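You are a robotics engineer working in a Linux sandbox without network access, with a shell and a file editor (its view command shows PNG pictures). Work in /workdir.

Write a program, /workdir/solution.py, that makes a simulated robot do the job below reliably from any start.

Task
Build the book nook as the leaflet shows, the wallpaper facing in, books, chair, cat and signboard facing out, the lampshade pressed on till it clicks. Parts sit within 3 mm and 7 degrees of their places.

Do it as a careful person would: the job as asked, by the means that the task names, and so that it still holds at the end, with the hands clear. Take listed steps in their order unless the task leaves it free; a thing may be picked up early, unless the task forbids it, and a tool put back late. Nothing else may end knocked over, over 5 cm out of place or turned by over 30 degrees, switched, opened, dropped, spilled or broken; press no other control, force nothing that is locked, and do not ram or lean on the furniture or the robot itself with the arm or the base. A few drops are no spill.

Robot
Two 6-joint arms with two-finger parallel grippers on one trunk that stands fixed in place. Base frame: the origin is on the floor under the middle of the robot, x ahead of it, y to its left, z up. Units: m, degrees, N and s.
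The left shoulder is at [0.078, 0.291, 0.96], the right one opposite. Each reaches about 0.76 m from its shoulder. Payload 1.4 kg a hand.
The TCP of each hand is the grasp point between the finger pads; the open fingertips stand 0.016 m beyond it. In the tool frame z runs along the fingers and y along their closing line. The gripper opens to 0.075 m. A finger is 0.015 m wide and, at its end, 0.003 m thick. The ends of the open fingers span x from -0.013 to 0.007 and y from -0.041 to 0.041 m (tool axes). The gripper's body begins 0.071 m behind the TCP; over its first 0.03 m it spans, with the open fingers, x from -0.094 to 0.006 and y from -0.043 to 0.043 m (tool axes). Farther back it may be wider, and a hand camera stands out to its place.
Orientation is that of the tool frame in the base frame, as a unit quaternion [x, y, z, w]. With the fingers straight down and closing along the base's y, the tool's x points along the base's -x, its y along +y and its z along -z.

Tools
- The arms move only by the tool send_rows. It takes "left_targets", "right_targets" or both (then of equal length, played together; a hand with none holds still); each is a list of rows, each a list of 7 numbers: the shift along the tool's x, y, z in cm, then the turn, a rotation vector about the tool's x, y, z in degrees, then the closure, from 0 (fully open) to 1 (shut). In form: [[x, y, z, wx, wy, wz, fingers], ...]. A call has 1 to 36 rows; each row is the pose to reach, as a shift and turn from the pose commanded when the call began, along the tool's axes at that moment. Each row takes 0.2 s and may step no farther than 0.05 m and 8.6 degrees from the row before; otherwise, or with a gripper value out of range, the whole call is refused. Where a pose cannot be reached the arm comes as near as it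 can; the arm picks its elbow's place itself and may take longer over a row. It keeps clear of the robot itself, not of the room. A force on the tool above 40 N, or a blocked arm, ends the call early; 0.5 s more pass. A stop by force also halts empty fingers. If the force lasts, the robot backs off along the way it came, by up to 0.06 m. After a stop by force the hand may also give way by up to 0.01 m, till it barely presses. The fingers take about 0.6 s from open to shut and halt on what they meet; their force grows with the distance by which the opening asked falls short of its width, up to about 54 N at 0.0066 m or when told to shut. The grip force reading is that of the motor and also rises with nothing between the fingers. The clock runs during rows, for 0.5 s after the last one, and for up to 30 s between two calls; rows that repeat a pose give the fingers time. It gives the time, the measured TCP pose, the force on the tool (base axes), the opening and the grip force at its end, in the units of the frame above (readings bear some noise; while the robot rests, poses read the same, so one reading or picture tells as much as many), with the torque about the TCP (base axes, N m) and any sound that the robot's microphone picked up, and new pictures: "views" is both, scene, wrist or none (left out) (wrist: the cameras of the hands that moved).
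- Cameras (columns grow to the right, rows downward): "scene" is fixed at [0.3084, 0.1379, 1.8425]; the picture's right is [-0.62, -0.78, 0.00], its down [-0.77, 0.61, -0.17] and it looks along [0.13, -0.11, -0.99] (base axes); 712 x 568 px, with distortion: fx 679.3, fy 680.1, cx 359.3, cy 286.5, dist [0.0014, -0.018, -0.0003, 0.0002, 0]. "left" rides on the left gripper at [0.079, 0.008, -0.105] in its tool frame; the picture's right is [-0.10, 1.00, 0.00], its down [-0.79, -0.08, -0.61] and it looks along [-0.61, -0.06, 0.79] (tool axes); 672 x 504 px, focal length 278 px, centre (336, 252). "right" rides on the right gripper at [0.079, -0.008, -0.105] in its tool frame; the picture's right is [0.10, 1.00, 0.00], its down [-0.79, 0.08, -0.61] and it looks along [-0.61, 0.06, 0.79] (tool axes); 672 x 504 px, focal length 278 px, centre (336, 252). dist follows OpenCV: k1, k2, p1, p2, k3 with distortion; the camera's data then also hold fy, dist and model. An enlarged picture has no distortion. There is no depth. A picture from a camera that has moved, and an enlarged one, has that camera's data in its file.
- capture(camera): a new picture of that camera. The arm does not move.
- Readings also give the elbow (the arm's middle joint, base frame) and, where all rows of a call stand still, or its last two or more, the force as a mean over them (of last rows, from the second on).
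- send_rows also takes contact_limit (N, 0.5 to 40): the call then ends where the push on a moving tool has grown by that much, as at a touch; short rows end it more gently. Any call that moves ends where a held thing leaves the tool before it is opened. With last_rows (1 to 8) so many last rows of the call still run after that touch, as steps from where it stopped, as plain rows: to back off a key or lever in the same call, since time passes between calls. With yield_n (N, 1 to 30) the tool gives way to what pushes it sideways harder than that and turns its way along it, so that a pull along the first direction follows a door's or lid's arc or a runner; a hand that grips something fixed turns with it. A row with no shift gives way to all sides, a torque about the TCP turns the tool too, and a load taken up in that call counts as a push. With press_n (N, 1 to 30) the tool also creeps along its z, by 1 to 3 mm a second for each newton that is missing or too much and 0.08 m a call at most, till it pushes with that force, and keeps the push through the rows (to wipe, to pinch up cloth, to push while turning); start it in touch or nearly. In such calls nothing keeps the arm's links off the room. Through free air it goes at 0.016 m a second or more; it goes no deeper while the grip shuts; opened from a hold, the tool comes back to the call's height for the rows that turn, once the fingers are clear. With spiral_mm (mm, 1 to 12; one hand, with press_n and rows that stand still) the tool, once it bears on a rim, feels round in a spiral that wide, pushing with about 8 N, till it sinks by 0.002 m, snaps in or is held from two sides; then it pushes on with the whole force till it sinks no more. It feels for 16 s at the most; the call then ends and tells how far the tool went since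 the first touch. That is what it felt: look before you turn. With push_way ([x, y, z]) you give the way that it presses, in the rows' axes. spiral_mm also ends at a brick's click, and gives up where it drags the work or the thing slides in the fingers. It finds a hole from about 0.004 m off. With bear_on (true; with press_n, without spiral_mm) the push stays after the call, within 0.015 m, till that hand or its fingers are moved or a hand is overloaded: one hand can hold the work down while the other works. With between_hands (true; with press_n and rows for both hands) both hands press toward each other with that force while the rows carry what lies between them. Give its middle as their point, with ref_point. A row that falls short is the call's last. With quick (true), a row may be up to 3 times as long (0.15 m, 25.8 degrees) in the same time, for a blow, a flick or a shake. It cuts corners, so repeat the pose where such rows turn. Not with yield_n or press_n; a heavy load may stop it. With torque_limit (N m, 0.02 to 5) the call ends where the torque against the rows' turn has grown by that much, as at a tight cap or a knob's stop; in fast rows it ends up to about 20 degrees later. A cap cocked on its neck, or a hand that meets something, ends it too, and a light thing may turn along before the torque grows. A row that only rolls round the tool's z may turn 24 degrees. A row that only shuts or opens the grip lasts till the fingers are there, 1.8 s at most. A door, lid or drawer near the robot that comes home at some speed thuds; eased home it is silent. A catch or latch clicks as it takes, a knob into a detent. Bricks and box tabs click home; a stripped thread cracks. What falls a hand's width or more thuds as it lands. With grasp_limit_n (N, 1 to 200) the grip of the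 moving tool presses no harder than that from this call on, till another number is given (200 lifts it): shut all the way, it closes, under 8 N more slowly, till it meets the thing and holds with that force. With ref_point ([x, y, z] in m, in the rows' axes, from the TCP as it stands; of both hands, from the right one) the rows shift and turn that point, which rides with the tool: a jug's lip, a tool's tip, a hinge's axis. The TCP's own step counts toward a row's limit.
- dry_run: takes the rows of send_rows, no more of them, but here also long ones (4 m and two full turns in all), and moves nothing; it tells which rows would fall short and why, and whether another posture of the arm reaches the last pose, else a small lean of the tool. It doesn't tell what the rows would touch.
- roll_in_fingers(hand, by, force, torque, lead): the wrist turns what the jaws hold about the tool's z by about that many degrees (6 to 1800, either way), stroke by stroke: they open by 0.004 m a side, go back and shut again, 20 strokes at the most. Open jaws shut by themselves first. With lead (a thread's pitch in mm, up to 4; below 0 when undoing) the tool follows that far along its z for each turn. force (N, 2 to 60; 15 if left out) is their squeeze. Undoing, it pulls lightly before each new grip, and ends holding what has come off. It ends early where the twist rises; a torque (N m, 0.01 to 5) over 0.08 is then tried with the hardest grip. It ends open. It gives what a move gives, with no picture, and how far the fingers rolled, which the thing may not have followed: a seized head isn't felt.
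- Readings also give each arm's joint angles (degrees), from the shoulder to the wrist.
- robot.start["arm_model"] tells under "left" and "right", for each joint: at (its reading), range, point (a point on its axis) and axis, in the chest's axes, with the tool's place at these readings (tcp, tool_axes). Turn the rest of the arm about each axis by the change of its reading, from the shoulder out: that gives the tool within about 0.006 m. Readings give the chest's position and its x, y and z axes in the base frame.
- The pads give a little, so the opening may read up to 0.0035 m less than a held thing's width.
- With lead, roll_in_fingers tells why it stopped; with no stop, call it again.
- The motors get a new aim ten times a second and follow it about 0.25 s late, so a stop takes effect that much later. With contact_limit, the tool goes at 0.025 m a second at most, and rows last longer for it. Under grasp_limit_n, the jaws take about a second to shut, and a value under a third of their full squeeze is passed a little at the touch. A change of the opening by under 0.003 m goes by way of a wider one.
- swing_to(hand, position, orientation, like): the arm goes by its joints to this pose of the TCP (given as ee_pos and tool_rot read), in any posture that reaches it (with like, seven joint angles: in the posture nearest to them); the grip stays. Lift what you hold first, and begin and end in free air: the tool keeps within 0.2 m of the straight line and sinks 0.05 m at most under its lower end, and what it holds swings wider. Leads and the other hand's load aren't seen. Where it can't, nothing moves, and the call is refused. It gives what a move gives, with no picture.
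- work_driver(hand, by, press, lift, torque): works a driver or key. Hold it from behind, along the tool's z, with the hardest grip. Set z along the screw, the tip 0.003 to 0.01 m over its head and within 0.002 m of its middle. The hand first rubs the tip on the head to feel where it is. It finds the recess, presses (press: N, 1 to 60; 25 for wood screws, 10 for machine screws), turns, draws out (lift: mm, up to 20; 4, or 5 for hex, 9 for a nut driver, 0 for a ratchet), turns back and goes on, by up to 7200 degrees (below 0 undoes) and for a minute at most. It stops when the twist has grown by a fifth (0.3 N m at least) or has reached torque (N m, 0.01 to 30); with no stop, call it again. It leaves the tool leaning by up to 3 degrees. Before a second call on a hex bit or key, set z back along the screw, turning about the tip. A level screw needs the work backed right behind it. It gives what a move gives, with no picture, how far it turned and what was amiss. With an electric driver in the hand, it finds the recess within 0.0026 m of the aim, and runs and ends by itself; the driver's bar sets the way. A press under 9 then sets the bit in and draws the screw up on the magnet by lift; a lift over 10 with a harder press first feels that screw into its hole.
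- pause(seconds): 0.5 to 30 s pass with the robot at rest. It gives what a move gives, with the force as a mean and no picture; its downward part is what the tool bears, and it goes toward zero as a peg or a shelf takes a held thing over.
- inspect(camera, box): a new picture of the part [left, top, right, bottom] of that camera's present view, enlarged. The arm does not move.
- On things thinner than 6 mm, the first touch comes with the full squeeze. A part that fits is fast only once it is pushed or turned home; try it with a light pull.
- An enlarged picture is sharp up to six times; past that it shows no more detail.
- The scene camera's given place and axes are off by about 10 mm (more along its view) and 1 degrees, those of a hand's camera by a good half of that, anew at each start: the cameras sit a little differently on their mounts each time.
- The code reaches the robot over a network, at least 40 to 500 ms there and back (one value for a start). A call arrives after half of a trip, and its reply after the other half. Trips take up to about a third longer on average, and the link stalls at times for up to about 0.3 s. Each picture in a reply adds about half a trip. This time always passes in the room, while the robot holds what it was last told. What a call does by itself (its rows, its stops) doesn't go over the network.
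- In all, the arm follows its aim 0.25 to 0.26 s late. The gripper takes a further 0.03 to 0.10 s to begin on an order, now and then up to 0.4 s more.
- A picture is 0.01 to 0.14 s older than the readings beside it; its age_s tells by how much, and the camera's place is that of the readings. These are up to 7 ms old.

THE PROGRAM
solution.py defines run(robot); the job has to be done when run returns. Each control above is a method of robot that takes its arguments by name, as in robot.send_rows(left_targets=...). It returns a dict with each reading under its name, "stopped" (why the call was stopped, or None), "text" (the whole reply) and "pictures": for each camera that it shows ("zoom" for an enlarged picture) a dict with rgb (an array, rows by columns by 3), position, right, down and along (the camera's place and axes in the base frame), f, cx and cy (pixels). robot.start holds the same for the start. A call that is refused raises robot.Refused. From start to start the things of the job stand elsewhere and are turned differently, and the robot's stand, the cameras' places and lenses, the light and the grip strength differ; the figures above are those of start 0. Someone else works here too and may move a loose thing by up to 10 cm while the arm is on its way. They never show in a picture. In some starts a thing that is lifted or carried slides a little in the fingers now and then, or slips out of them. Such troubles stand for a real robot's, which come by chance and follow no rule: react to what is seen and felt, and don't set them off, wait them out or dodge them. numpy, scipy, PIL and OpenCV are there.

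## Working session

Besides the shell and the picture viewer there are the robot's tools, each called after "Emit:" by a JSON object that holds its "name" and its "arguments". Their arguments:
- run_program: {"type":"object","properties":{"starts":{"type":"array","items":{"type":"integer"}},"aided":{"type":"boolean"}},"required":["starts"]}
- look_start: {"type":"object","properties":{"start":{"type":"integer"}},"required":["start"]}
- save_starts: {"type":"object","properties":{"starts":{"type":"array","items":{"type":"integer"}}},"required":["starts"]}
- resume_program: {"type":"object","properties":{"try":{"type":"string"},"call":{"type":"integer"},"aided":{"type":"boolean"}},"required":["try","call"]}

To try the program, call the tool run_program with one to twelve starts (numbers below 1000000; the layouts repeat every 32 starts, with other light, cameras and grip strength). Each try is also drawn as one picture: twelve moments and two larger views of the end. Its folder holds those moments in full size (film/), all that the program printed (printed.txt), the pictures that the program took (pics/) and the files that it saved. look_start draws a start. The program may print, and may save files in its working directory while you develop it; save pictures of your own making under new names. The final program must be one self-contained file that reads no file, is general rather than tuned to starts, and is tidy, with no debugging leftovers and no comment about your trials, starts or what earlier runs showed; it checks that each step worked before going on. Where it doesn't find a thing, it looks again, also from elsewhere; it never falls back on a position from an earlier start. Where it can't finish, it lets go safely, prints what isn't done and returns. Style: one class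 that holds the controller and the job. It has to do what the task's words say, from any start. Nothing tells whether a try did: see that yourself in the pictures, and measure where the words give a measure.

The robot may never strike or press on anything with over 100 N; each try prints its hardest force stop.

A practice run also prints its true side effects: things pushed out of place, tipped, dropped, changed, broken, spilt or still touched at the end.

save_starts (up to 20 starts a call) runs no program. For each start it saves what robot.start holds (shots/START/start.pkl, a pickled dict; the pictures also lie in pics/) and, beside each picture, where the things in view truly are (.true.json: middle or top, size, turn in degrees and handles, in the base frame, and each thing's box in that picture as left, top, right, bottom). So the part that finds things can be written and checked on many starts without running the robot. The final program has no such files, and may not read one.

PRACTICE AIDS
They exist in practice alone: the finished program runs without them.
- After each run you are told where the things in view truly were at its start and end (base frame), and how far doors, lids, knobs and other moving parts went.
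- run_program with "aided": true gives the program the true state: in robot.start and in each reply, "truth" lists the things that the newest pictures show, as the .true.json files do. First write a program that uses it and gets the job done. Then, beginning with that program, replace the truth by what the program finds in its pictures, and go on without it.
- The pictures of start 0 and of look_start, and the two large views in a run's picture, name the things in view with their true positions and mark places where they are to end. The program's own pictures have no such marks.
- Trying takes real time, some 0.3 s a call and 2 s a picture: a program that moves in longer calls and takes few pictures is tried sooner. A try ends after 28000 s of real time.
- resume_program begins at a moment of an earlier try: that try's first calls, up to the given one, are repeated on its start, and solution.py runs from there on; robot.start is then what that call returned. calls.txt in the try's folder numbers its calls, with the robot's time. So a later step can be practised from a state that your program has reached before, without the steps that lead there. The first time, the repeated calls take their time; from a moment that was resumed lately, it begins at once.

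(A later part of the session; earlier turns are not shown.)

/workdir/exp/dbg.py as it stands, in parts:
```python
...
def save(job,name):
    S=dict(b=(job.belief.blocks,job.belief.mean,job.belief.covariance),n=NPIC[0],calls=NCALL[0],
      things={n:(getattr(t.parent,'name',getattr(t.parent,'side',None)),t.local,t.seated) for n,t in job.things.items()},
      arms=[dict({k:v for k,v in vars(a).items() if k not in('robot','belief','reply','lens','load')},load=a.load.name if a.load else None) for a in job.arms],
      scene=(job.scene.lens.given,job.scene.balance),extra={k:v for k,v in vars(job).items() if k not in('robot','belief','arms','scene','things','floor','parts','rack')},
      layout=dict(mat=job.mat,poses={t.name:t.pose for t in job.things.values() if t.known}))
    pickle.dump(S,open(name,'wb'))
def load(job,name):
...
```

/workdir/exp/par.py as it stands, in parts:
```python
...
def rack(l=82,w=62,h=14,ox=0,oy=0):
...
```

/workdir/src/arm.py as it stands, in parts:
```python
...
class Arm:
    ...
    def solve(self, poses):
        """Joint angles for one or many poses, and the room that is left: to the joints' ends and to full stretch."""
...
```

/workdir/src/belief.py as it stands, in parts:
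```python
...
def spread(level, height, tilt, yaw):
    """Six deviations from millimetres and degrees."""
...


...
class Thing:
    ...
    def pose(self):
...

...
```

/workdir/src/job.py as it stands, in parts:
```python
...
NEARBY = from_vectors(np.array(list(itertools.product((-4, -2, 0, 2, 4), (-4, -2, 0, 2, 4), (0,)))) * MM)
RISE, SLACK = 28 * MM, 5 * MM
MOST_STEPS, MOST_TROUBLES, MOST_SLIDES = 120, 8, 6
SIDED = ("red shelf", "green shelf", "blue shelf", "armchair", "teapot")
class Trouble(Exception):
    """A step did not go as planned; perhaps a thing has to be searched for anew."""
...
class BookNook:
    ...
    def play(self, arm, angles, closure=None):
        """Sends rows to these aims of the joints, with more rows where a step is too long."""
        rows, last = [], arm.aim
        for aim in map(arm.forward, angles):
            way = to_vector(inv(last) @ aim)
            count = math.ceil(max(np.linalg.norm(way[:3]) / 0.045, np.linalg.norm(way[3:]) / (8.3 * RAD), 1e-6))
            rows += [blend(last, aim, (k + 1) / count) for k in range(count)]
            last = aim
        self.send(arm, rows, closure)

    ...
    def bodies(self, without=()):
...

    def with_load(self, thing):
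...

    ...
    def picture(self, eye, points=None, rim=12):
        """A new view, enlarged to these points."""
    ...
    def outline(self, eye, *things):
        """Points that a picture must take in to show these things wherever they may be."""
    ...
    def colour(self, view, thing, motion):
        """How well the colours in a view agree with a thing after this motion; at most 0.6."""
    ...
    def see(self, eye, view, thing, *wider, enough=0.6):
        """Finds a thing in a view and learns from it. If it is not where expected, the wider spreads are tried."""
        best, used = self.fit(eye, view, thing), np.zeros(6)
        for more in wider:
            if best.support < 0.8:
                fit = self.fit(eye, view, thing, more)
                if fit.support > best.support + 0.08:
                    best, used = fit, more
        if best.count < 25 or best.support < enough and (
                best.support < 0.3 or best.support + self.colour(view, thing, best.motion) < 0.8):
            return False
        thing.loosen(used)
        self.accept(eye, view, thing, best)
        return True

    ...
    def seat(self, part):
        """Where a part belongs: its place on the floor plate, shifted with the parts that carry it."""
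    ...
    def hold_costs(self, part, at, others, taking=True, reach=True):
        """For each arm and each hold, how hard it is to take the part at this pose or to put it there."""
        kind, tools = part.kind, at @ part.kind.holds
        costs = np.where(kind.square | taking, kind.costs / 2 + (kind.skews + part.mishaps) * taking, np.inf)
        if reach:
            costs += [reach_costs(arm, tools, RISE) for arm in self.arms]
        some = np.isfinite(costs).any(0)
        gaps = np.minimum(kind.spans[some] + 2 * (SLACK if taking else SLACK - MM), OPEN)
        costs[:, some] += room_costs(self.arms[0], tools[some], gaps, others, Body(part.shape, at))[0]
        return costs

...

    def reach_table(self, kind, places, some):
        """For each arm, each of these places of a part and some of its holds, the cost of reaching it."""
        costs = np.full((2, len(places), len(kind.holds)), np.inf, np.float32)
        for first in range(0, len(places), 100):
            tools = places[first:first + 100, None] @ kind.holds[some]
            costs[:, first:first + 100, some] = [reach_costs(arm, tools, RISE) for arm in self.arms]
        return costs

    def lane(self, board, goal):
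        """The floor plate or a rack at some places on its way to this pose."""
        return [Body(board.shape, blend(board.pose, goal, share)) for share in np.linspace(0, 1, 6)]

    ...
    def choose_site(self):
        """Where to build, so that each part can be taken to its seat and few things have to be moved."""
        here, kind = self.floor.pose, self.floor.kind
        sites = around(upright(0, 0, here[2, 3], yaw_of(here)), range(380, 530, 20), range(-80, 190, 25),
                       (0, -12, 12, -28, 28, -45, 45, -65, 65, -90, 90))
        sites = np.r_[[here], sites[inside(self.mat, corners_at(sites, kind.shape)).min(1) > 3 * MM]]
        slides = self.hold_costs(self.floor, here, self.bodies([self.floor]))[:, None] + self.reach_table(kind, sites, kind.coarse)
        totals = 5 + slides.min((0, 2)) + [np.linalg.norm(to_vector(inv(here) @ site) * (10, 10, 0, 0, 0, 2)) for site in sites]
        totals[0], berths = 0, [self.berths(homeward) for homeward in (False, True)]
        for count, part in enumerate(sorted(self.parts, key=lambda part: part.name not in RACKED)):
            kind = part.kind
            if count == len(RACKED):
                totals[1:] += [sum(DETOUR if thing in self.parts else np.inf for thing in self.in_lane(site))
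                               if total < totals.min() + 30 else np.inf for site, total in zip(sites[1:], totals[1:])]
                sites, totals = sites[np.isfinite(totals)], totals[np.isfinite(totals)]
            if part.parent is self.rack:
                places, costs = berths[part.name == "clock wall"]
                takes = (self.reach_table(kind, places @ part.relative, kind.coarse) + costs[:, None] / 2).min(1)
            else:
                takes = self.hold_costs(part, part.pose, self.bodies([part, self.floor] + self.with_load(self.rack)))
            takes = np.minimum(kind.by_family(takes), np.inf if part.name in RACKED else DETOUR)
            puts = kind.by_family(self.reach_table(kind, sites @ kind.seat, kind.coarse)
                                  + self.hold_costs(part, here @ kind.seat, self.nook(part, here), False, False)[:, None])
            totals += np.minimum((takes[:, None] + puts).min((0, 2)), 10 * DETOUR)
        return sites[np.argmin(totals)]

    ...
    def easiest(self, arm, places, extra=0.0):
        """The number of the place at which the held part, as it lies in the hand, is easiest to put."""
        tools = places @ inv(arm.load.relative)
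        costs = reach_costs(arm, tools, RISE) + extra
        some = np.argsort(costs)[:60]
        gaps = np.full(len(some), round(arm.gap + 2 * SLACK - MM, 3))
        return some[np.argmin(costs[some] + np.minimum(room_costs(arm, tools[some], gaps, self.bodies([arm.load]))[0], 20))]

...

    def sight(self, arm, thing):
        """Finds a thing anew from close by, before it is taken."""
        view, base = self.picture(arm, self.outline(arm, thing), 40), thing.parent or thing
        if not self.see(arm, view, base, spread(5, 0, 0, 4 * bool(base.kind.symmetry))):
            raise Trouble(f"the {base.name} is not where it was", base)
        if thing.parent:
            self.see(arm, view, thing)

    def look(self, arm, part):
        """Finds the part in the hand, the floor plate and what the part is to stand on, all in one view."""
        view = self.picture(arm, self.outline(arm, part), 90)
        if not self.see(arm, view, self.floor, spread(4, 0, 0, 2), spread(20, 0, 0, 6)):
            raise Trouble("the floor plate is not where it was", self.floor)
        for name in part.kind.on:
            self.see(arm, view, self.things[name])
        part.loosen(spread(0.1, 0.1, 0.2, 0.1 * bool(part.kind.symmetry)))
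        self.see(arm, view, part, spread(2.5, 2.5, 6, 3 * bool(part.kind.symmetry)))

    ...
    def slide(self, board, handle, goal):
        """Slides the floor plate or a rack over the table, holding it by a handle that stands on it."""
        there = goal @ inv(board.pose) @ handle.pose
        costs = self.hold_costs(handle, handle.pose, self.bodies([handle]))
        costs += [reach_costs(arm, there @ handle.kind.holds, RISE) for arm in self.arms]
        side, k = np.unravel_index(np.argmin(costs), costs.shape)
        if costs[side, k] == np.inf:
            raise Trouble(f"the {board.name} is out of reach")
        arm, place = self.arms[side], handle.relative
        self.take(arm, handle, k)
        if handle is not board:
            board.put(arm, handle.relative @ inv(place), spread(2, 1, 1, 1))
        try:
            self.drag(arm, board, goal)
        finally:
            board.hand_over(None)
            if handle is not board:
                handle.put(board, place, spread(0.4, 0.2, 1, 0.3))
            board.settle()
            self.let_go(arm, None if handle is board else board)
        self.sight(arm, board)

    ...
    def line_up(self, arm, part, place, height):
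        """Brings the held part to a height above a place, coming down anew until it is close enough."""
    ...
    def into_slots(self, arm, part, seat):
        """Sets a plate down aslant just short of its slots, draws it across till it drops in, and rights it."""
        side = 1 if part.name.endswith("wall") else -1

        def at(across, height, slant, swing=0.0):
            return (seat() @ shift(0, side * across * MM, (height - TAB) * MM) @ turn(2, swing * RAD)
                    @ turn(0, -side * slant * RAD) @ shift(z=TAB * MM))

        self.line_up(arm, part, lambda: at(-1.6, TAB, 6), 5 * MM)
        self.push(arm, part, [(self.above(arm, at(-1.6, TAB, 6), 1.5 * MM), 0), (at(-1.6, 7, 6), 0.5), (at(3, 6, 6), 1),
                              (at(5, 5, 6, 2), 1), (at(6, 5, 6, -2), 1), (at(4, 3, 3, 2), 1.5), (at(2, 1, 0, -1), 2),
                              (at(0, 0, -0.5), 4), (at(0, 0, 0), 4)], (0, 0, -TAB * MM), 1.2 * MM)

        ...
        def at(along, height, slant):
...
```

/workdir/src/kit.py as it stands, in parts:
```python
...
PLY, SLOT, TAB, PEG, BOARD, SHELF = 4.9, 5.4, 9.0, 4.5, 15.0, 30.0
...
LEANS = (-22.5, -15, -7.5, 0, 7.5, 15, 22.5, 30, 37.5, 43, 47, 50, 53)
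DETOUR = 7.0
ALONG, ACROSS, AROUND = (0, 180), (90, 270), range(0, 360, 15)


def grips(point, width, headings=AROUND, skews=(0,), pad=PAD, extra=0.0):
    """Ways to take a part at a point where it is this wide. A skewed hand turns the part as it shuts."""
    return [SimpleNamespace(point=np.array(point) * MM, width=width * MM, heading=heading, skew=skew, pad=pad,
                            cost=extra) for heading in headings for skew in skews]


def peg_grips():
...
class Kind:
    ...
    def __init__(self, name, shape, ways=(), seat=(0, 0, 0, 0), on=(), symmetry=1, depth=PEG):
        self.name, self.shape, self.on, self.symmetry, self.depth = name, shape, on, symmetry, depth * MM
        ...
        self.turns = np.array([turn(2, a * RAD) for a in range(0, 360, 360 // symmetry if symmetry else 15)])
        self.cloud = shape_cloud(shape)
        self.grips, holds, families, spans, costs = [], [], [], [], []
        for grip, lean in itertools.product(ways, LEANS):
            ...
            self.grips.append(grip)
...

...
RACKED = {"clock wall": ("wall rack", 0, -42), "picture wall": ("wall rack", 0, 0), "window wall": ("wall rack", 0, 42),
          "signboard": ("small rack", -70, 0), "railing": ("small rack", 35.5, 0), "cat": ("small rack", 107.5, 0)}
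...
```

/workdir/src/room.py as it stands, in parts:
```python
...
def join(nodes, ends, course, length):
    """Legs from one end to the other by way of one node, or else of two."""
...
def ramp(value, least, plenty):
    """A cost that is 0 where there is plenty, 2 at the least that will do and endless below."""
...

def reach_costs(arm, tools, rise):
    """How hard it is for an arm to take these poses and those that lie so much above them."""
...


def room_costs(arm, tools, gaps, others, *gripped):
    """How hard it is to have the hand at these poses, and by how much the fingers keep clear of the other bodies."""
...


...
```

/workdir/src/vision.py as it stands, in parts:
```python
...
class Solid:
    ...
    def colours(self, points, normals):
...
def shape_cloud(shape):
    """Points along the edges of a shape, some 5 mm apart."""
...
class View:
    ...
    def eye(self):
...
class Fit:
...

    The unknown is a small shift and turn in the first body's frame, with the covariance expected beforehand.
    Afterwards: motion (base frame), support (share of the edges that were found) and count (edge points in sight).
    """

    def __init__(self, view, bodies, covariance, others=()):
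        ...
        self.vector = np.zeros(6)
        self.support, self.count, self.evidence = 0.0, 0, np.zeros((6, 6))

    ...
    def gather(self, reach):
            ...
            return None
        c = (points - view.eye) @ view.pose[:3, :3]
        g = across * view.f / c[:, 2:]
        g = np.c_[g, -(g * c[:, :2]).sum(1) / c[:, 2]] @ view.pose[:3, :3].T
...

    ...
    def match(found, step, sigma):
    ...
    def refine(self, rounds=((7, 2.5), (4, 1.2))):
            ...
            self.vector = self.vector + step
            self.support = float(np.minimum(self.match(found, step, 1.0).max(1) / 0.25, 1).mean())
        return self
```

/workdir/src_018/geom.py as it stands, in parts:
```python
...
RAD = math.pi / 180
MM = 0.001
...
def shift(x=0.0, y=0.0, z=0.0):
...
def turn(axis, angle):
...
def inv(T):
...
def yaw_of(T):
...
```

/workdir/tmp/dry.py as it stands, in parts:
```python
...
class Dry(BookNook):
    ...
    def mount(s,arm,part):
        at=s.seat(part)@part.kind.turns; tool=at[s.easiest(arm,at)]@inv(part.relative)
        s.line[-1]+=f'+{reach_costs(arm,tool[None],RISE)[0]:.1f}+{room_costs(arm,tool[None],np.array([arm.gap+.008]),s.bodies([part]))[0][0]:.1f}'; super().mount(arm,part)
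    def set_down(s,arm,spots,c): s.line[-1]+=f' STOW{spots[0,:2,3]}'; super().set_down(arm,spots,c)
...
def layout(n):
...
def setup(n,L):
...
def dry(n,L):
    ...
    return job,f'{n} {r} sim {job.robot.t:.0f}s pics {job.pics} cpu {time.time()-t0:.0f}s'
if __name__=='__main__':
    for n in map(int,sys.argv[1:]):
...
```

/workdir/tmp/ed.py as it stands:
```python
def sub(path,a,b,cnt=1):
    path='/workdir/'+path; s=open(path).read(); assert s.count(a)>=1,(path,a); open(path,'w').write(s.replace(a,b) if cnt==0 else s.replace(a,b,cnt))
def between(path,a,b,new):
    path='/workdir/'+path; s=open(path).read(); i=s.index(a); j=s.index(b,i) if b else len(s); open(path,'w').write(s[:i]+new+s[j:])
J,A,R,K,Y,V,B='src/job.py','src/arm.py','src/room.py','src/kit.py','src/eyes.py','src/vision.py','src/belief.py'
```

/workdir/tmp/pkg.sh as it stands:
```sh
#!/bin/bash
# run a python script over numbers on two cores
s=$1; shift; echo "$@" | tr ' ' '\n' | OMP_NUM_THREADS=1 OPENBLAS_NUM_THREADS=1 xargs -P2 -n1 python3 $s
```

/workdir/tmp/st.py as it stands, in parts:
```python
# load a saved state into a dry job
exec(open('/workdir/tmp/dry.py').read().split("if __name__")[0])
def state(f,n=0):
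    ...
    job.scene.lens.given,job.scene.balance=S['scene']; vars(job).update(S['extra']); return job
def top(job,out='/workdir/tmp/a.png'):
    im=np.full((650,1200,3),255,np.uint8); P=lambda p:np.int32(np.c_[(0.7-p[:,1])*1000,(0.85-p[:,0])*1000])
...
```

```bash
cd /workdir && cat > tmp/e.py <<'EOF'
exec(open('/workdir/tmp/ed.py').read())
# weighted support
sub(V,'''        c = (points - view.eye) @ view.pose[:3, :3]
        g = across''','''        contrast = np.square(colours[0] - colours[1]).sum(1) / (colours.mean((0, 2)) + 40) ** 2
        self.plainness = np.nan_to_num(np.maximum(contrast / (contrast + 0.3 ** 2), 0.1), nan=0.7)
        c = (points - view.eye) @ view.pose[:3, :3]
        g = across''')
sub(V,'''float(np.minimum(self.match(found, step, 1.0).max(1) / 0.25, 1).mean())''','''np.average(np.minimum(self.match(found, step, 1.0).max(1) / 0.25, 1), weights=self.plainness)''')
sub(V,'self.support, self.count, self.evidence = 0.0, 0, np.zeros((6, 6))','self.support, self.count, self.evidence, self.plainness = 0.0, 0, np.zeros((6, 6)), None')
sub(V,'support (share of the edges that were found)','support (share of the plain edges that were found)')
# joint limits
sub(J,'''        for aim in map(arm.forward, angles):''','''        for aim in map(arm.forward, np.clip(angles, arm.limits[0] + 0.5 * RAD, arm.limits[1] - 0.5 * RAD)):''')
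# paths
between(R,'def reach_costs(','def room_costs(','''def reach_costs(arm, places, holds, path=LIFT):
    """How hard it is for an arm to take a thing at these places, and with these holds, through the poses of a path."""
    costs = []
    for step in path:
        q, joints, stretch = arm.solve(places @ step @ holds)
        costs.append(ramp(joints, 4 * RAD, 14 * RAD) + ramp(stretch, 3 * MM, 30 * MM)
                     + 0.3 * np.abs(q[..., 4]) + 0.15 * np.abs(q[..., 5]))
    return np.max(costs, 0)


''')
sub(K,'''ALONG, ACROSS, AROUND = (0, 180), (90, 270), range(0, 360, 15)
''','''ALONG, ACROSS, AROUND = (0, 180), (90, 270), range(0, 360, 15)
LIFT = (np.eye(4), shift(z=28 * MM))


def slanted(side, across, height, slant, swing=0.0):
    """A plate off its seat toward one side and leaning that way, with the ends of its tabs at this place."""
    return (shift(0, side * across * MM, (height - TAB) * MM) @ turn(2, swing * RAD) @ turn(0, -side * slant * RAD)
            @ shift(z=TAB * MM))
''')
sub(K,'''        self.cloud = shape_cloud(shape)
''','''        self.cloud, self.outward = shape_cloud(shape), 1 if name.endswith("wall") else -1
        self.way_in = LIFT + ((slanted(self.outward, 4, 6, 6),) if depth == TAB else ())
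''')
sub(J,'''costs += [reach_costs(arm, tools, RISE) for arm in self.arms]
        some''','''costs += [reach_costs(arm, at, kind.holds, LIFT if taking else kind.way_in) for arm in self.arms]
        some''')
between(J,'''    def reach_table(''','''    def lane(''','''    def reach_table(self, kind, places, some, path=LIFT):
        """For each arm, each of these places of a part and some of its holds, the cost of reaching it."""
        costs = np.full((2, len(places), len(kind.holds)), np.inf, np.float32)
        for first in range(0, len(places), 100):
            batch = slice(first, first + 100)
            costs[:, batch, some] = [reach_costs(arm, places[batch, None], kind.holds[some], path) for arm in self.arms]
        return costs

''')
sub(J,'self.reach_table(kind, sites @ kind.seat, kind.coarse)','self.reach_table(kind, sites @ kind.seat, kind.coarse, kind.way_in)')
sub(J,'costs = reach_costs(arm, tools, RISE) + extra','costs = reach_costs(arm, places, inv(arm.load.relative)) + extra')
sub(J,'reach_costs(arm, there @ handle.kind.holds, RISE)','reach_costs(arm, there, handle.kind.holds)')
sub(J,'RISE, SLACK = 28 * MM, 5 * MM\n','SLACK, PLAY = 5 * MM, np.array([0.5 * MM, 0.5 * MM, 0.2 * MM, 2.5 * RAD, 0.2 * RAD, 0.5 * RAD])\n')
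between(J,'''        side = 1 if part.name.endswith("wall") else -1
''','''        self.line_up(arm, part, lambda: at(-1.6, TAB, 6)''','''        def at(*where):
            return seat() @ slanted(part.kind.outward, *where)

''')
# racks
between(J,'''    def sight(self''','''    def look(self''','''    def see_board(self, arm, view, board, wider):
        """Finds a rack or the floor plate and then each plate on it, since these may lean in their slots."""
        seen = self.see(arm, view, board, wider, enough=0.35)
        plates = [part for part in self.with_load(board) if part.name in RACKED and part.shape.high[2] > 0.1]
        return seen and all([self.see(arm, view, plate, PLAY) for plate in plates] or [True])

    def sight(self, arm, thing):
        """Finds a thing anew from close by, and what it stands on."""
        view = self.picture(arm, self.outline(arm, thing), 90 if thing.parent else 40)
        base = thing.parent or thing
        wider = spread(5, 0, 0, 4 * bool(base.kind.symmetry))
        loaded = len(self.with_load(base)) > 1
        seen = self.see_board(arm, view, base, wider) if loaded else self.see(arm, view, thing, wider)
        if thing.parent:
            seen = self.see(arm, view, thing, PLAY, wider)
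        if not seen:
            raise Trouble(f"the {thing.name} is not where it was", thing.parent or thing)

''')
EOF
python3 tmp/e.py; grep -n "def take" -A16 src/job.py | tail -8
```

```text
637-            raise Trouble(f"the {thing.name} has moved")
638-        self.go(arm, thing.pose @ hold)
639-        self.see(arm, self.picture(arm, self.outline(arm, thing), 40), thing)
640-        if math.dist(arm.pose[:3, 3], (thing.pose @ hold)[:3, 3]) > 2 * MM:
641-            self.go(arm, thing.pose @ hold)
642-        if thing is self.floor:
643-            self.press(arm, [(thing.pose @ hold, 2)], TIP, 0.003)
644-        self.set_gap(arm, 0)
```

```bash
cd /workdir && cat > tmp/e.py <<'EOF'
exec(open('/workdir/tmp/ed.py').read())
between(J,'''    def see_board(self''','''    def look(self''','''    def glance(self, arm, thing, *wider):
        """Finds a thing anew from close by, and first the rack or floor plate on which it stands."""
        view = self.picture(arm, self.outline(arm, thing), 90 if thing.parent else 40)
        if thing.parent:
            self.see(arm, view, thing.parent, *wider)
        return self.see(arm, view, thing, *([PLAY] if thing.parent else wider))

    def sight(self, arm, thing):
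        if not self.glance(arm, thing, spread(5, 0, 0, 4 * bool((thing.parent or thing).kind.symmetry))):
            raise Trouble(f"the {thing.name} is not where it was", thing.parent or thing)

''')
sub(J,'''        self.see(arm, self.picture(arm, self.outline(arm, thing), 40), thing)
        if math.dist(arm.pose''','''        self.glance(arm, thing)
        if math.dist(arm.pose''')
sub(J,'''        """Finds a thing in a view and learns from it. If it is not where expected, the wider spreads are tried."""
''','''        """Finds a thing in a view and learns from it. If it is not where expected, the wider spreads are tried.

        Walls that stand on it are found first, since they may lean in their slots.
        """
        for wall in self.with_load(thing)[1:]:
            if wall.name.endswith("wall"):
                self.see(eye, view, wall, PLAY, enough=0.75)
''')
sub(J,'''        for name in part.kind.on:
            self.see(arm, view, self.things[name])
''','''        for name in part.kind.on:
            self.see(arm, view, self.things[name], PLAY)
''')
sub(J,'''        if best.count < 25 or best.support < enough and (
                best.support < 0.3 or best.support + self.colour(view, thing, best.motion) < 0.8):
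''','''        if best.count < 25 or best.support < enough and (
                best.support < enough - 0.3 or best.support + self.colour(view, thing, best.motion) < enough + 0.2):
''')
sub('exp/dbg.py',"if k not in('robot','belief','arms','scene','things','floor','parts','rack')","if k not in('robot','belief','arms','scene','things','floor','parts','rack','lost','ghosts')")
sub('tmp/dry.py',"at=s.seat(part)@part.kind.turns; tool=at[s.easiest(arm,at)]@inv(part.relative)","at=s.seat(part)@part.kind.turns; at=at[s.easiest(arm,at)]; tool=at@inv(part.relative)")
sub('tmp/dry.py',"reach_costs(arm,tool[None],RISE)[0]","reach_costs(arm,at[None],inv(part.relative),part.kind.way_in)[0]")
EOF
python3 tmp/e.py; grep -n "enough" src/job.py; time tmp/pkg.sh tmp/dry.py 32 33 34 35 36 38 40 41 43 | cut -c1-700 | sed 's/STOW\[[^]]*\]/STOW/g'
```

```text
169:    def see(self, eye, view, thing, *wider, enough=0.6):
176:                self.see(eye, view, wall, PLAY, enough=0.75)
183:        if best.count < 25 or best.support < enough and (
184:                best.support < enough - 0.3 or best.support + self.colour(view, thing, best.motion) < enough + 0.2):
229:            self.see(eye, zoom, thing, enough=0.3)
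327:        self.see(arm, view, part, enough=0.3)
330:            self.see(arm, view, part, enough=0.3)
392:        raise Trouble("the floor plate cannot be seen well enough")
761:        """Brings the held part to a height above a place, coming down anew until it is close enough."""
839:            seen = self.see(arm, view, part, spread(3, 3, 5, 5 * free), enough=0.5)
33 ok sim 617s pics 171 cpu 34s 
    clock wa l l38 c9.6 sk13 SLIDE[0.61 0.22]-91>[0.59 0.25]-31 d0.0 | front be l l8 c0.2 STOW | back bea l l15 c0.3 STOW | floor r l30 c0.5 SLIDE[ 0.58 -0.02]-174>[ 0.44 -0.03]-84 dinf | armchair r l15 c0.0 STOW | window w l l38 c0.7+1.1+0.1 | picture  l l22 c0.3+0.2+0.0 | clock wa l l22 c10.4 sk26 SLIDE[0.59 0.25]-31>[0.58 0.25]-105 d0.0 | clock wa l l47 c1.7+1.1+0.0 | back bea l l30 c0.3+0.5+1.1 | front be l l15 c0.3+0.1+0.0
32 FAIL the window wall is out of reach sim 436s pics 117 cpu 41s 
    clock wa l l0 c0.8 SLIDE[0.57 0.32]-101>[0.55 0.32]-56 d0.0 | front be l l15 c0.2 STOW | floor l l15 c0.2 SLIDE[0.56 0.12]-87>[0.5  0.12]-87 d0.0 | teapot l l38 c0.9 STOW | red shel l l53 c9.7 sk-26 STOW
34 ok sim 636s pics 176 cpu 35s 
    clock wa l l38 c1.4 SLIDE[0.62 0.31]-71>[0.62 0.34]4 d0.0 | front be l l8 c0.2 STOW | back bea l l8 c0.2 STOW | floor l l15 c0.2 SLIDE[0.55 0.09]-90>[0.4  0.02]-90 d0.3 | armchair r l0 c0.4 STOW | window w l l30 c0.3+0.3+0.0 | picture  l l30 c0.3+0.2+0.0 | clock wa l l30 c0.3 SLIDE[0.62 0.34]4>[0.62 0.31]-57 d0.0 | clock wa l l30 c9.1 sk13 SLIDE[0.62 0.31]-57>[0.59 0.31]-92 d0.0 | clock wa l l22 c2.3+0.4+0.0 | back bea l l15 c0.3+0.2+1.1 | front be l l8 c0.0+0.1+0.0
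35 ok sim 674s pics 153 cpu 51s 
    back bea r l15 c0.1 STOW | floor l l8 c0.2 SLIDE[0.48 0.1 ]179>[0.42 0.04]179 dinf | front be r l8 c1.2 STOW | armchair r l8 c0.0 STOW | window w l l15 c0.8+0.5+0.0 | picture  l l38 c1.0+0.5+0.0 | clock wa l l8 c0.3+0.2+0.0 | back bea r l15 c0.0+0.2+1.1 | front be l l38 c0.9+0.2+0.0
36 ok sim 628s pics 151 cpu 43s 
    front be l l8 c0.2 STOW | floor l l8 c0.4 SLIDE[0.5  0.08]110>[0.4  0.04]-160 d1.4 | teapot r l0 c0.2 STOW | window w l l22 c0.4+0.5+0.0 | picture  l l15 c0.7+0.2+0.0 | clock wa l l15 c0.3+0.1+0.0 | back bea r l8 c1.0+0.9+1.1 | front be l l8 c0.0+0.2+0.0
38 ok sim 733s pics 176 cpu 40s 
    clock wa l l22 c0.6 SLIDE[0.58 0.41]-66>[0.58 0.38]-21 d0.1 | front be l l22 c0.4 STOW | back bea l l30 c0.6 STOW | floor l l15 c0.3 SLIDE[0.57 0.14]-102>[0.44 0.17]-90 d0.0 | red shel r l38 c0.8 STOW | green sh l l50 c2.3 STOW | blue she l l38 c0.9 STOW | window w l l30 c0.4+0.4+0.0 | picture  l l22 c0.2+0.0+0.0 | clock wa l l22 c0.2 SLIDE[0.58 0.38]-21>[0.57 0.38]-73 d0.0 | clock wa l l8 c0.9+0.1+0.0 | back bea l l30 c0.4+0.4+1.1 | front be l l22 c0.1+0.3+0.0
40 FAIL the signboard is out of reach sim 682s pics 167 cpu 41s 
    clock wa l l15 c0.5 SLIDE[0.54 0.37]-90>[0.56 0.43]-15 d0.4 | front be l l15 c1.4 STOW | back bea l l15 c1.4 STOW | floor l l15 c0.3 SLIDE[0.56 0.12]-95>[0.48 0.14]-83 d0.1 | armchair l l22 c0.1 STOW | teapot r l43 c0.9 STOW | window w l l38 c0.7+1.1+0.1 | picture  l l22 c0.2+0.1+0.0 | clock wa l l15 c0.1 SLIDE[0.56 0.43]-15>[0.53 0.39]-90 d0.1 | clock wa l l22 c0.4+0.2+0.0 | back bea l l22 c0.3+0.3+1.1 | front be l l15 c0.0+0.2+0.0
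41 ok sim 540s pics 148 cpu 35s 
    front be l l8 c0.2 STOW | floor l l15 c0.3 SLIDE[0.51 0.06]-86>[0.44 0.07]-98 d0.0 | green sh l l38 c7.7 sk26 STOW | window w l l43 c1.6+1.3+0.9 | picture  l l8 c0.3+0.1+0.0 | clock wa l l15 c0.3+0.2+0.0 | back bea l l22 c1.2+0.4+1.1 | front be l l8 c0.1+0.2+0.0
43 ok sim 691s pics 170 cpu 40s 
    clock wa l l15 c0.4 SLIDE[0.54 0.31]-95>[0.54 0.4 ]-20 d1.5 | front be l l15 c0.3 STOW | back bea l l22 c1.5 STOW | floor l l15 c0.2 SLIDE[0.55 0.11]-92>[0.44 0.12]-92 d0.0 | armchair l l43 c3.3 STOW | window w l l30 c0.4+0.7+0.0 | picture  l l15 c0.1+0.1+0.0 | clock wa l l15 c0.1 SLIDE[0.54 0.4 ]-20>[0.53 0.34]-95 d0.2 | clock wa l l15 c0.3+0.2+0.0 | back bea l l22 c0.1+0.3+1.1 | front be l l15 c0.0+0.2+0.0
real	3m21.571s
user	5m54.049s
sys	0m18.115s
```

```bash
cd /workdir && cat > tmp/why.py <<'EOF'
src=open('/workdir/tmp/dry.py').read(); exec(src[:src.index("if __name__")])
n=int(sys.argv[1]); job,r=dry(n,layout(n)); print(r)
w=next(p for p in job.parts if not p.seated); k=w.kind
print('rack',job.rack.pose[:2,3],yaw_of(job.rack.pose)/RAD,w.name,w.pose[:2,3],yaw_of(w.pose)/RAD,'floor',job.floor.pose[:2,3],yaw_of(job.floor.pose)/RAD,'mat xmin',job.mat[:,0].min())
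t=job.hold_costs(w,w.pose,job.bodies([w])); p=job.hold_costs(w,job.seat(w),job.bodies([w]),False)
tr=np.array([reach_costs(a,w.pose,k.holds) for a in job.arms]); pr=np.array([reach_costs(a,job.seat(w),k.holds,k.way_in) for a in job.arms])
print(' '*22,LEANS)
f=lambda v:' '.join('   .' if x==np.inf else f'{x:4.1f}' for x in v)
for s in(0,1):
  for i in range(0,len(k.holds),len(LEANS)):
    sl=slice(i,i+len(LEANS))
    if k.grips[i].skew==0 and np.isfinite(tr[s]).any():
        for nm,T in(('reach take',tr),('take',t),('reach put',pr),('put',p)):
            if np.isfinite(T[s,sl]).any(): print(s,f'{k.grips[i].point[0]*1e3:3.0f} {k.grips[i].heading:3d} {nm:11s}',f(T[s,sl]))
EOF
tmp/pkg.sh tmp/why.py 32 40
```

```text
32 FAIL the window wall is out of reach sim 436s pics 117 cpu 39s
rack [0.55 0.32] -56.16741795620429 window wall [0.59 0.34] -56.16741795620429 floor [0.5  0.12] -86.54157691622387 mat xmin 0.33866372277371537
                       (-22.5, -15, -7.5, 0, 7.5, 15, 22.5, 30, 37.5, 43, 47, 50, 53)
0   0   0 reach take     .    .    .    .    .    .    .  0.7  0.3  0.4  0.4  0.4  0.4
0   0   0 take           .    .    .    .    .    .    .  1.0  0.9  1.2  1.5  2.5  2.7
0   0   0 reach put      .    .    .    .    .    .    .    .    .    .    .    .  2.4
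0   0 180 reach take   1.1  1.5  3.0    .    .    .    .    .    .    .    .    .    .
0   0 180 take         2.1  2.1  3.3    .    .    .    .    .    .    .    .    .    .
0 -25   0 reach take     .    .    .    .    .    .  1.2  0.4  0.4  0.4  0.4  0.4  0.4
0 -25   0 take           .    .    .    .    .    .  1.6  0.9  1.1  1.4  1.6  1.9  2.1
0 -25   0 reach put      .    .    .    .    .    .    .    .    .    .    .    .  3.2
0 -25 180 reach take   0.6  0.8  1.5    .    .    .    .    .    .    .    .    .    .
0 -25 180 take         1.8  1.6  2.0    .    .    .    .    .    .    .    .    .    .
0  25   0 reach take     .    .    .    .    .    .    .  1.5  0.4  0.4  0.4  0.4  0.4
0  25   0 take           .    .    .    .    .    .    .  2.0  1.2  1.5  1.7  2.7  2.9
0  25   0 reach put      .    .    .    .    .    .    .    .    .    .    .    .  2.3
0  25 180 reach take   2.0    .    .    .    .    .    .    .    .    .    .    .    .
0  25 180 take         4.1    .    .    .    .    .    .    .    .    .    .    .    .
40 FAIL the signboard is out of reach sim 682s pics 167 cpu 45s
rack [0.53 0.39] -90.06115913009776 signboard [0.41 0.32] 86.39671611317422 floor [0.48 0.15] -82.82512747204295 mat xmin 0.3387256544336825
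                       (-22.5, -15, -7.5, 0, 7.5, 15, 22.5, 30, 37.5, 43, 47, 50, 53)
0   0   0 reach take   0.3  0.3  0.2  0.2  0.2  0.3  0.3  0.4  0.4  0.5  0.5  0.7  1.2
0   0   0 take         1.2  0.8  0.6    .    .    .    .    .    .    .    .    .    .
0   0   0 reach put      .    .    .  0.5  0.2  0.2  0.3  0.3  0.4  0.4  0.4  0.4  0.4
0   0   0 put            .    .    .  0.6  0.2  0.2  0.4  0.6  0.9  1.2  1.5  1.6  1.9
0   0 180 reach take   0.3  0.3  0.3  0.2  0.3  0.3  0.4  0.7  2.2    .    .    .    .
0   0 180 take           .    .    .    .  2.3  0.4  0.5  1.0  2.8    .    .    .    .
0   0 180 reach put    0.7  1.1  2.0    .    .    .    .    .    .    .    .    .    .
0   0 180 put          1.6  1.7  2.3    .    .    .    .    .    .    .    .    .    .
```

```bash
cd /workdir && cat > tmp/t.py <<'EOF'
exec(open('/workdir/tmp/st.py').read())
ims=[]
for n in (32,40,33,34,35,36,38,41,43):
    job=setup(n,layout(n)); im=top(job); cv2.putText(im,str(n),(20,40),0,1.2,(255,0,0),2)
    for a in job.arms: cv2.circle(im,(int((0.7-a.base[1])*1000),int((0.85-a.base[0])*1000)),450,(255,200,200))
    ims.append(cv2.resize(im[:600],(600,300),interpolation=cv2.INTER_AREA))
cv2.imwrite('/workdir/tmp/a.png',np.vstack([np.hstack(ims[i:i+3]) for i in(0,3,6)]))
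EOF
python3 tmp/t.py
```

```text
(no output)
```

View /workdir/tmp/a.png

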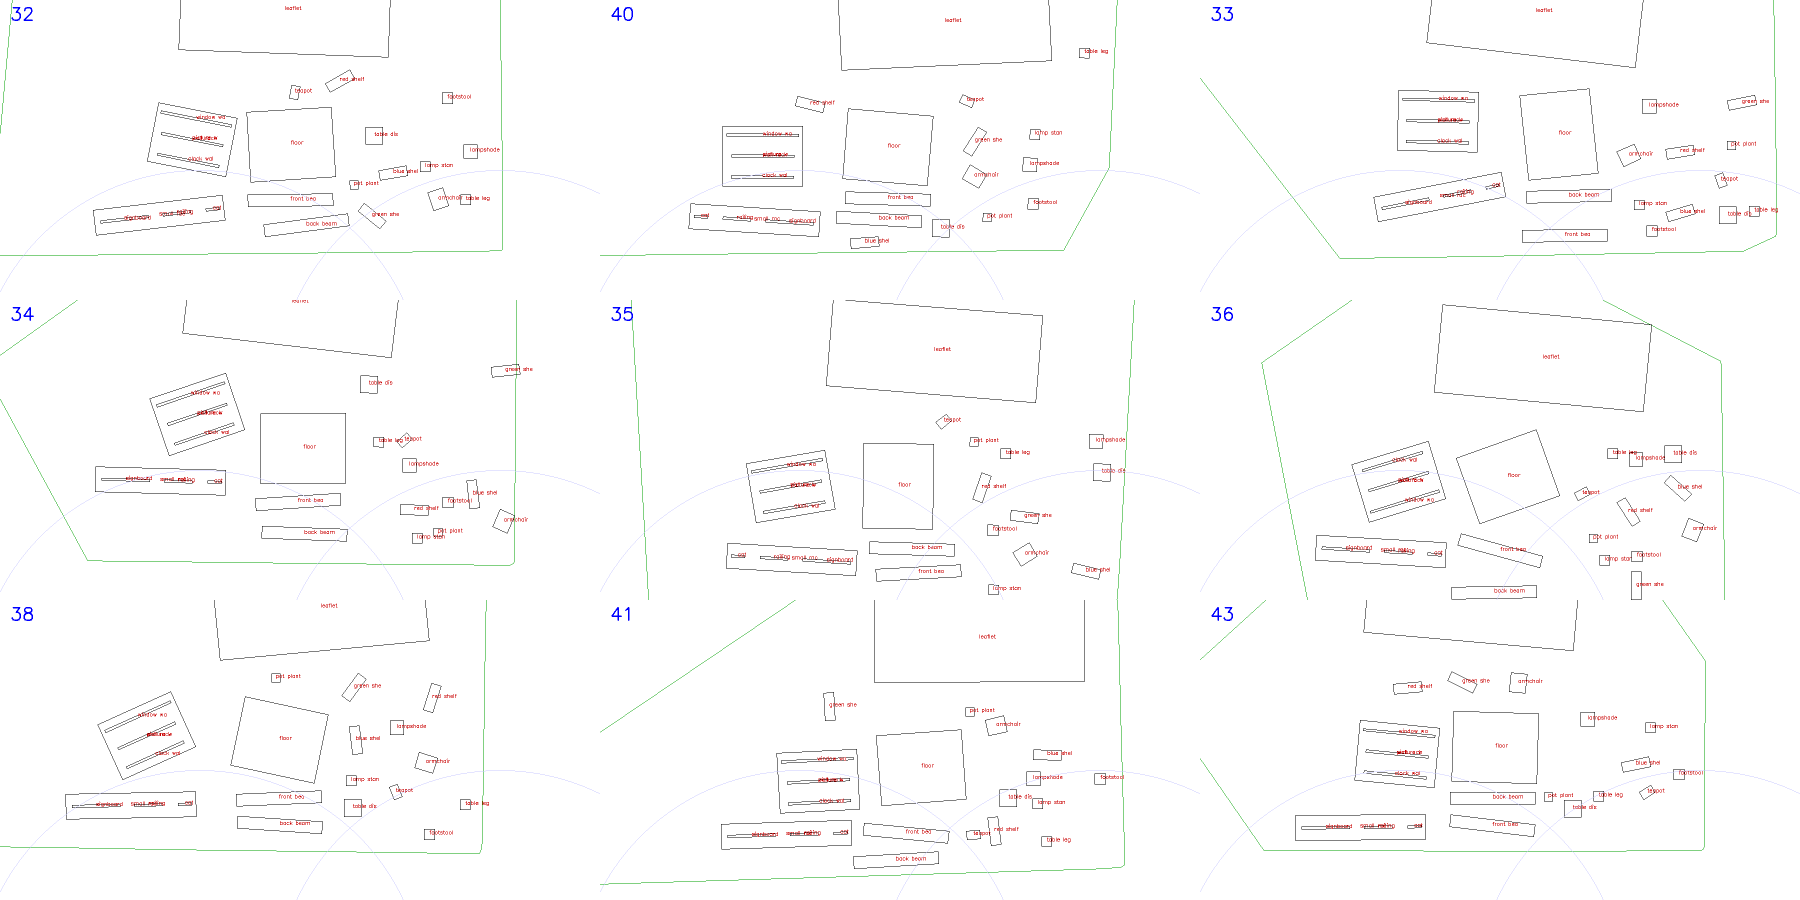

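```bash
cd /workdir; ls; wc -l src/*.py; cat mk.sh; cat exp/dbg.py; cat exp/e13.py
```

```text
__pycache__
exp
mk.sh
pics
runs
shots
solution.py
src
src_018
start0
tmp
   190 src/arm.py
   117 src/belief.py
   174 src/eyes.py
    92 src/geom.py
   956 src/job.py
   269 src/kit.py
   231 src/room.py
   296 src/vision.py
  2325 total
#!/bin/bash
cat src/geom.py src/vision.py src/kit.py src/belief.py src/arm.py $(ls src/room.py src/eyes.py src/plan.py src/job.py 2>/dev/null) $(for e in "$@"; do echo exp/$e.py; done) > solution.py; python3 -m py_compile solution.py; date

import time, pickle, sys; SENDS=open('sends.pkl','wb')
LOG=open('log.txt','w'); FITS=open('fits.pkl','wb')
SC=np.array([1e3,1e3,1e3,1/RAD,1/RAD,1/RAD]); J=[None]
def log(*a):
    LOG.write(' '.join(np.array2string(x,precision=1 if np.abs(x).max()>.5 else 2,suppress_small=True,max_line_width=200) if isinstance(x,np.ndarray) else f'{x:.3g}' if isinstance(x,float) else str(x) for x in a)+'\n'); LOG.flush()
NPIC=[0]; NCALL=[0]
CLOCK=[0]; LAST=[None]
def clock(job=None): return round(CLOCK[0])
class Counted:
    def __init__(s,r): s.r=r; s.start=r.start; s.Refused=r.Refused
    def __getattr__(s,n):
        def f(**k):
            NCALL[0]+=1; r=getattr(s.r,n)(**k); s.last=r
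            if 'clock' in r and n!='inspect': CLOCK[0]=r['clock']; LAST[0]=r
            extra=[l for l in r.get('text','').split('\n') if not l.startswith(('left_','right_','left joints','right joints','chest','clock','stops so far','picture','zoom','Picture'))and l.strip()]
            if n!='inspect' and (extra or r.get('stopped')): log('      call',NCALL[0],r.get('stopped'),str(extra)[:300])
            return r
        return f
def patch(name):
    def deco(f):
        old=getattr(BookNook,name); setattr(BookNook,name,lambda *a,**k:f(old,*a,**k))
    return deco
@patch('__init__')
def _(old,self,robot): J[0]=self; old(self,Counted(robot))
@patch('picture')
def _(old,self,eye,*a,**k):
    v=old(self,eye,*a,**k); NPIC[0]+=1; v.n=NPIC[0]; v.call=NCALL[0]; v.drawn={}; return v
def draw(view,name,f):
    if f.count>12:
        view.drawn[name]=visible_edges(view,[Body(b.shape,f.motion@b.pose) for b in f.bodies],f.others,900)[1]
    im=(255*(view.rgb[:,:,::-1]/255)**0.75).astype(np.uint8)
    for i,px in enumerate(view.drawn.values()):
        for u in np.round(px).astype(int): im[u[1],u[0]]=[(255,255,0),(255,0,255),(0,255,255),(0,255,0)][i%4]
    cv2.imwrite(f'p{view.n:03d}.jpg',im,[1,88])
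@patch('fit')
def _(old,self,eye,view,thing,*a,**k):
    t=time.process_time(); f=old(self,eye,view,thing,*a,**k)
    log(f'      fit p{view.n} {eye.side[0]} {thing.name} {f.support:.2f} n{f.count} d',f.vector*SC,'sd',np.sqrt(np.diag(f.covariance))*SC,f'{time.process_time()-t:.1f}s')
    if thing.name not in view.drawn: draw(view,thing.name,f)
    return f
@patch('accept')
def _(old,self,eye,view,thing,f):
    draw(view,thing.name,f); old(self,eye,view,thing,f)
    pickle.dump(dict(n=view.n,call=view.call,name=thing.name,eye=getattr(eye,'side','scene'),cam=eye.camera,pose=thing.pose,held=isinstance(thing.parent,Arm),support=f.support,balance=view.balance,
       hand=(eye.pose,eye.gap) if isinstance(eye,Arm) else None,others=[(b.name,b.pose) for b in f.others if b.name]),FITS); FITS.flush()
def told(name,show):
    @patch(name)
    def _(old,self,*a,**k):
        log(f'{"  "*DEPTH[0]}> {name}',*show(*a),f't{clock()} c{NCALL[0]} cpu{time.process_time():.0f}'); DEPTH[0]+=1
        try: return old(self,*a,**k)
        finally: DEPTH[0]-=1
DEPTH=[0]
def xyz(T): return np.r_[T[:3,3]*1e3,yaw_of(T)/RAD]
for n_,s_ in dict(survey=lambda:(),review=lambda:(),calibrate=lambda a:(a.side,),examine=lambda p:(p.name,),explore=lambda m,v:([t.name for t in m],),
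    take=lambda a,t,k:(a.side,t.name,'lean',LEANS[k%len(LEANS)],'head',t.kind.grips[k].heading,'skew',t.kind.grips[k].skew,xyz(t.pose)),
    mount=lambda a,p:(p.name,'gap',a.gap*1e3,'in hand',to_vector(inv(turn(1,math.pi))@p.relative)*SC),set_down=lambda a,s,c:(xyz(s[0]),len(s)),slide=lambda b,h,g:(b.name,xyz(b.pose),xyz(g)),let_go=lambda a,p:()).items(): told(n_,s_)
@patch('recognise')
def _(old,self,eye,view,thing,at):
    r=old(self,eye,view,thing,at); log('    recognise',thing.name,float(r[0]),xyz(r[1])); return r
def miss(job,part):
    M=inv(job.seat(part))@part.pose; M=M@min(part.kind.turns,key=lambda T:abs(yaw_of(M@T))); return to_vector(M)*SC
@patch('look')
def _(old,self,arm,part):
    before=miss(self,part); old(self,arm,part); log('    look',f'p{NPIC[0]}',part.name,'before',before,'after',miss(self,part))
_books=books_in_front
def books_in_front(view,shelf):
    side = np.sign(apply(inv(shelf), view.eye)[1])
    points = np.stack(np.meshgrid(np.linspace(-22, 22, 60), side * 9.95, np.linspace(10, 22, 7)), -1)[0] * MM
    level = logs(view.sample(view.project(apply(shelf, points))))
    log('    books p%d'%view.n,float(np.median(np.abs(level[3:] - level[:-3]).mean((0, 2)))),side); return _books(view,shelf)
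def save(job,name):
    S=dict(b=(job.belief.blocks,job.belief.mean,job.belief.covariance),n=NPIC[0],calls=NCALL[0],
      things={n:(getattr(t.parent,'name',getattr(t.parent,'side',None)),t.local,t.seated) for n,t in job.things.items()},
      arms=[dict({k:v for k,v in vars(a).items() if k not in('robot','belief','reply','lens','load')},load=a.load.name if a.load else None) for a in job.arms],
      scene=(job.scene.lens.given,job.scene.balance),extra={k:v for k,v in vars(job).items() if k not in('robot','belief','arms','scene','things','floor','parts','rack','lost','ghosts')},
      layout=dict(mat=job.mat,poses={t.name:t.pose for t in job.things.values() if t.known}))
    pickle.dump(S,open(name,'wb'))
def load(job,name):
    S=pickle.load(open(name,'rb')); job.belief.blocks,job.belief.mean,job.belief.covariance=S['b']; NPIC[0]=S['n']; NCALL[0]=S['calls']; par=dict(job.things,**{a.side:a for a in job.arms})
    for n,(p,l,s) in S['things'].items(): t=job.things[n]; t.parent=par.get(p); t.local=l; t.seated=s
    for a,d in zip(job.arms,S['arms']): vars(a).update(d); a.load=job.things.get(a.load)
    job.scene.lens.given,job.scene.balance=S['scene']; vars(job).update(S['extra'])
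@patch('step')
def _(old,self):
    save(self,f's{NCALL[0]:04d}.pkl'); return old(self)
def calib(job):
    for arm in job.arms:
        b=job.belief[arm.side+' joints']; log(arm.side,'offsets',b[:6]/RAD,'sag',b[6:9]*100,'backlash',b[9:12]/RAD,'eye',job.belief[arm.side+' eye']*SC,'lag',arm.lag/RAD,'fric',arm.friction/RAD)
@patch('send')
def _(old,job,self,aims,*a,**k):
    q0,a0,lag,fr=self.angles,self.solve(self.aim)[0],self.lag,self.friction
    try: old(job,self,aims,*a,**k)
    finally:
        pickle.dump(dict(side=self.side,call=NCALL[0],q0=q0,a0=a0,aims=self.solve(np.array(aims))[0],q=self.angles,lag=lag,fr=fr,load=getattr(self.load,'name',None),by=sys._getframe(3).f_code.co_name,F=LAST[0][self.side+'_force'],coarse=self.own_angles(LAST[0][self.side+'_joint angles']),gap=self.gap),SENDS); SENDS.flush()
_tr=Trouble.__init__
def _t(self,text,lost=None): log('!! TROUBLE',text,f't{clock()} c{NCALL[0]} p{NPIC[0]}'); _tr(self,text,lost)
Trouble.__init__=_t
@patch('get_to_know')
def _(old,self):
    old(self); log('get_to_know ok'); calib(self); save(self,'end.pkl')
@patch('approve')
def _(old,self,arm,part):
    try: old(self,arm,part)
    finally:
        if part.known: log('    APPROVE',f'p{NPIC[0]}',part.name,part.seated,miss(self,part))
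_run=run
def run(robot):
    import traceback
    try: _run(robot)
    except Exception: log('Traceback',traceback.format_exc()[-700:]); print(traceback.format_exc()[-80:])
    job=J[0]; save(job,'last.pkl'); log('END',f't{clock()} c{NCALL[0]} p{NPIC[0]} cpu{time.process_time():.0f}',[p.name for p in job.parts if not p.seated]); print('seated',sum(p.seated for p in job.parts))
MOST_TROUBLES=2
@patch('get_to_know')
def _(old,self):
    old(self); self.parts=self.parts[11:]; self.unsure=set()
```

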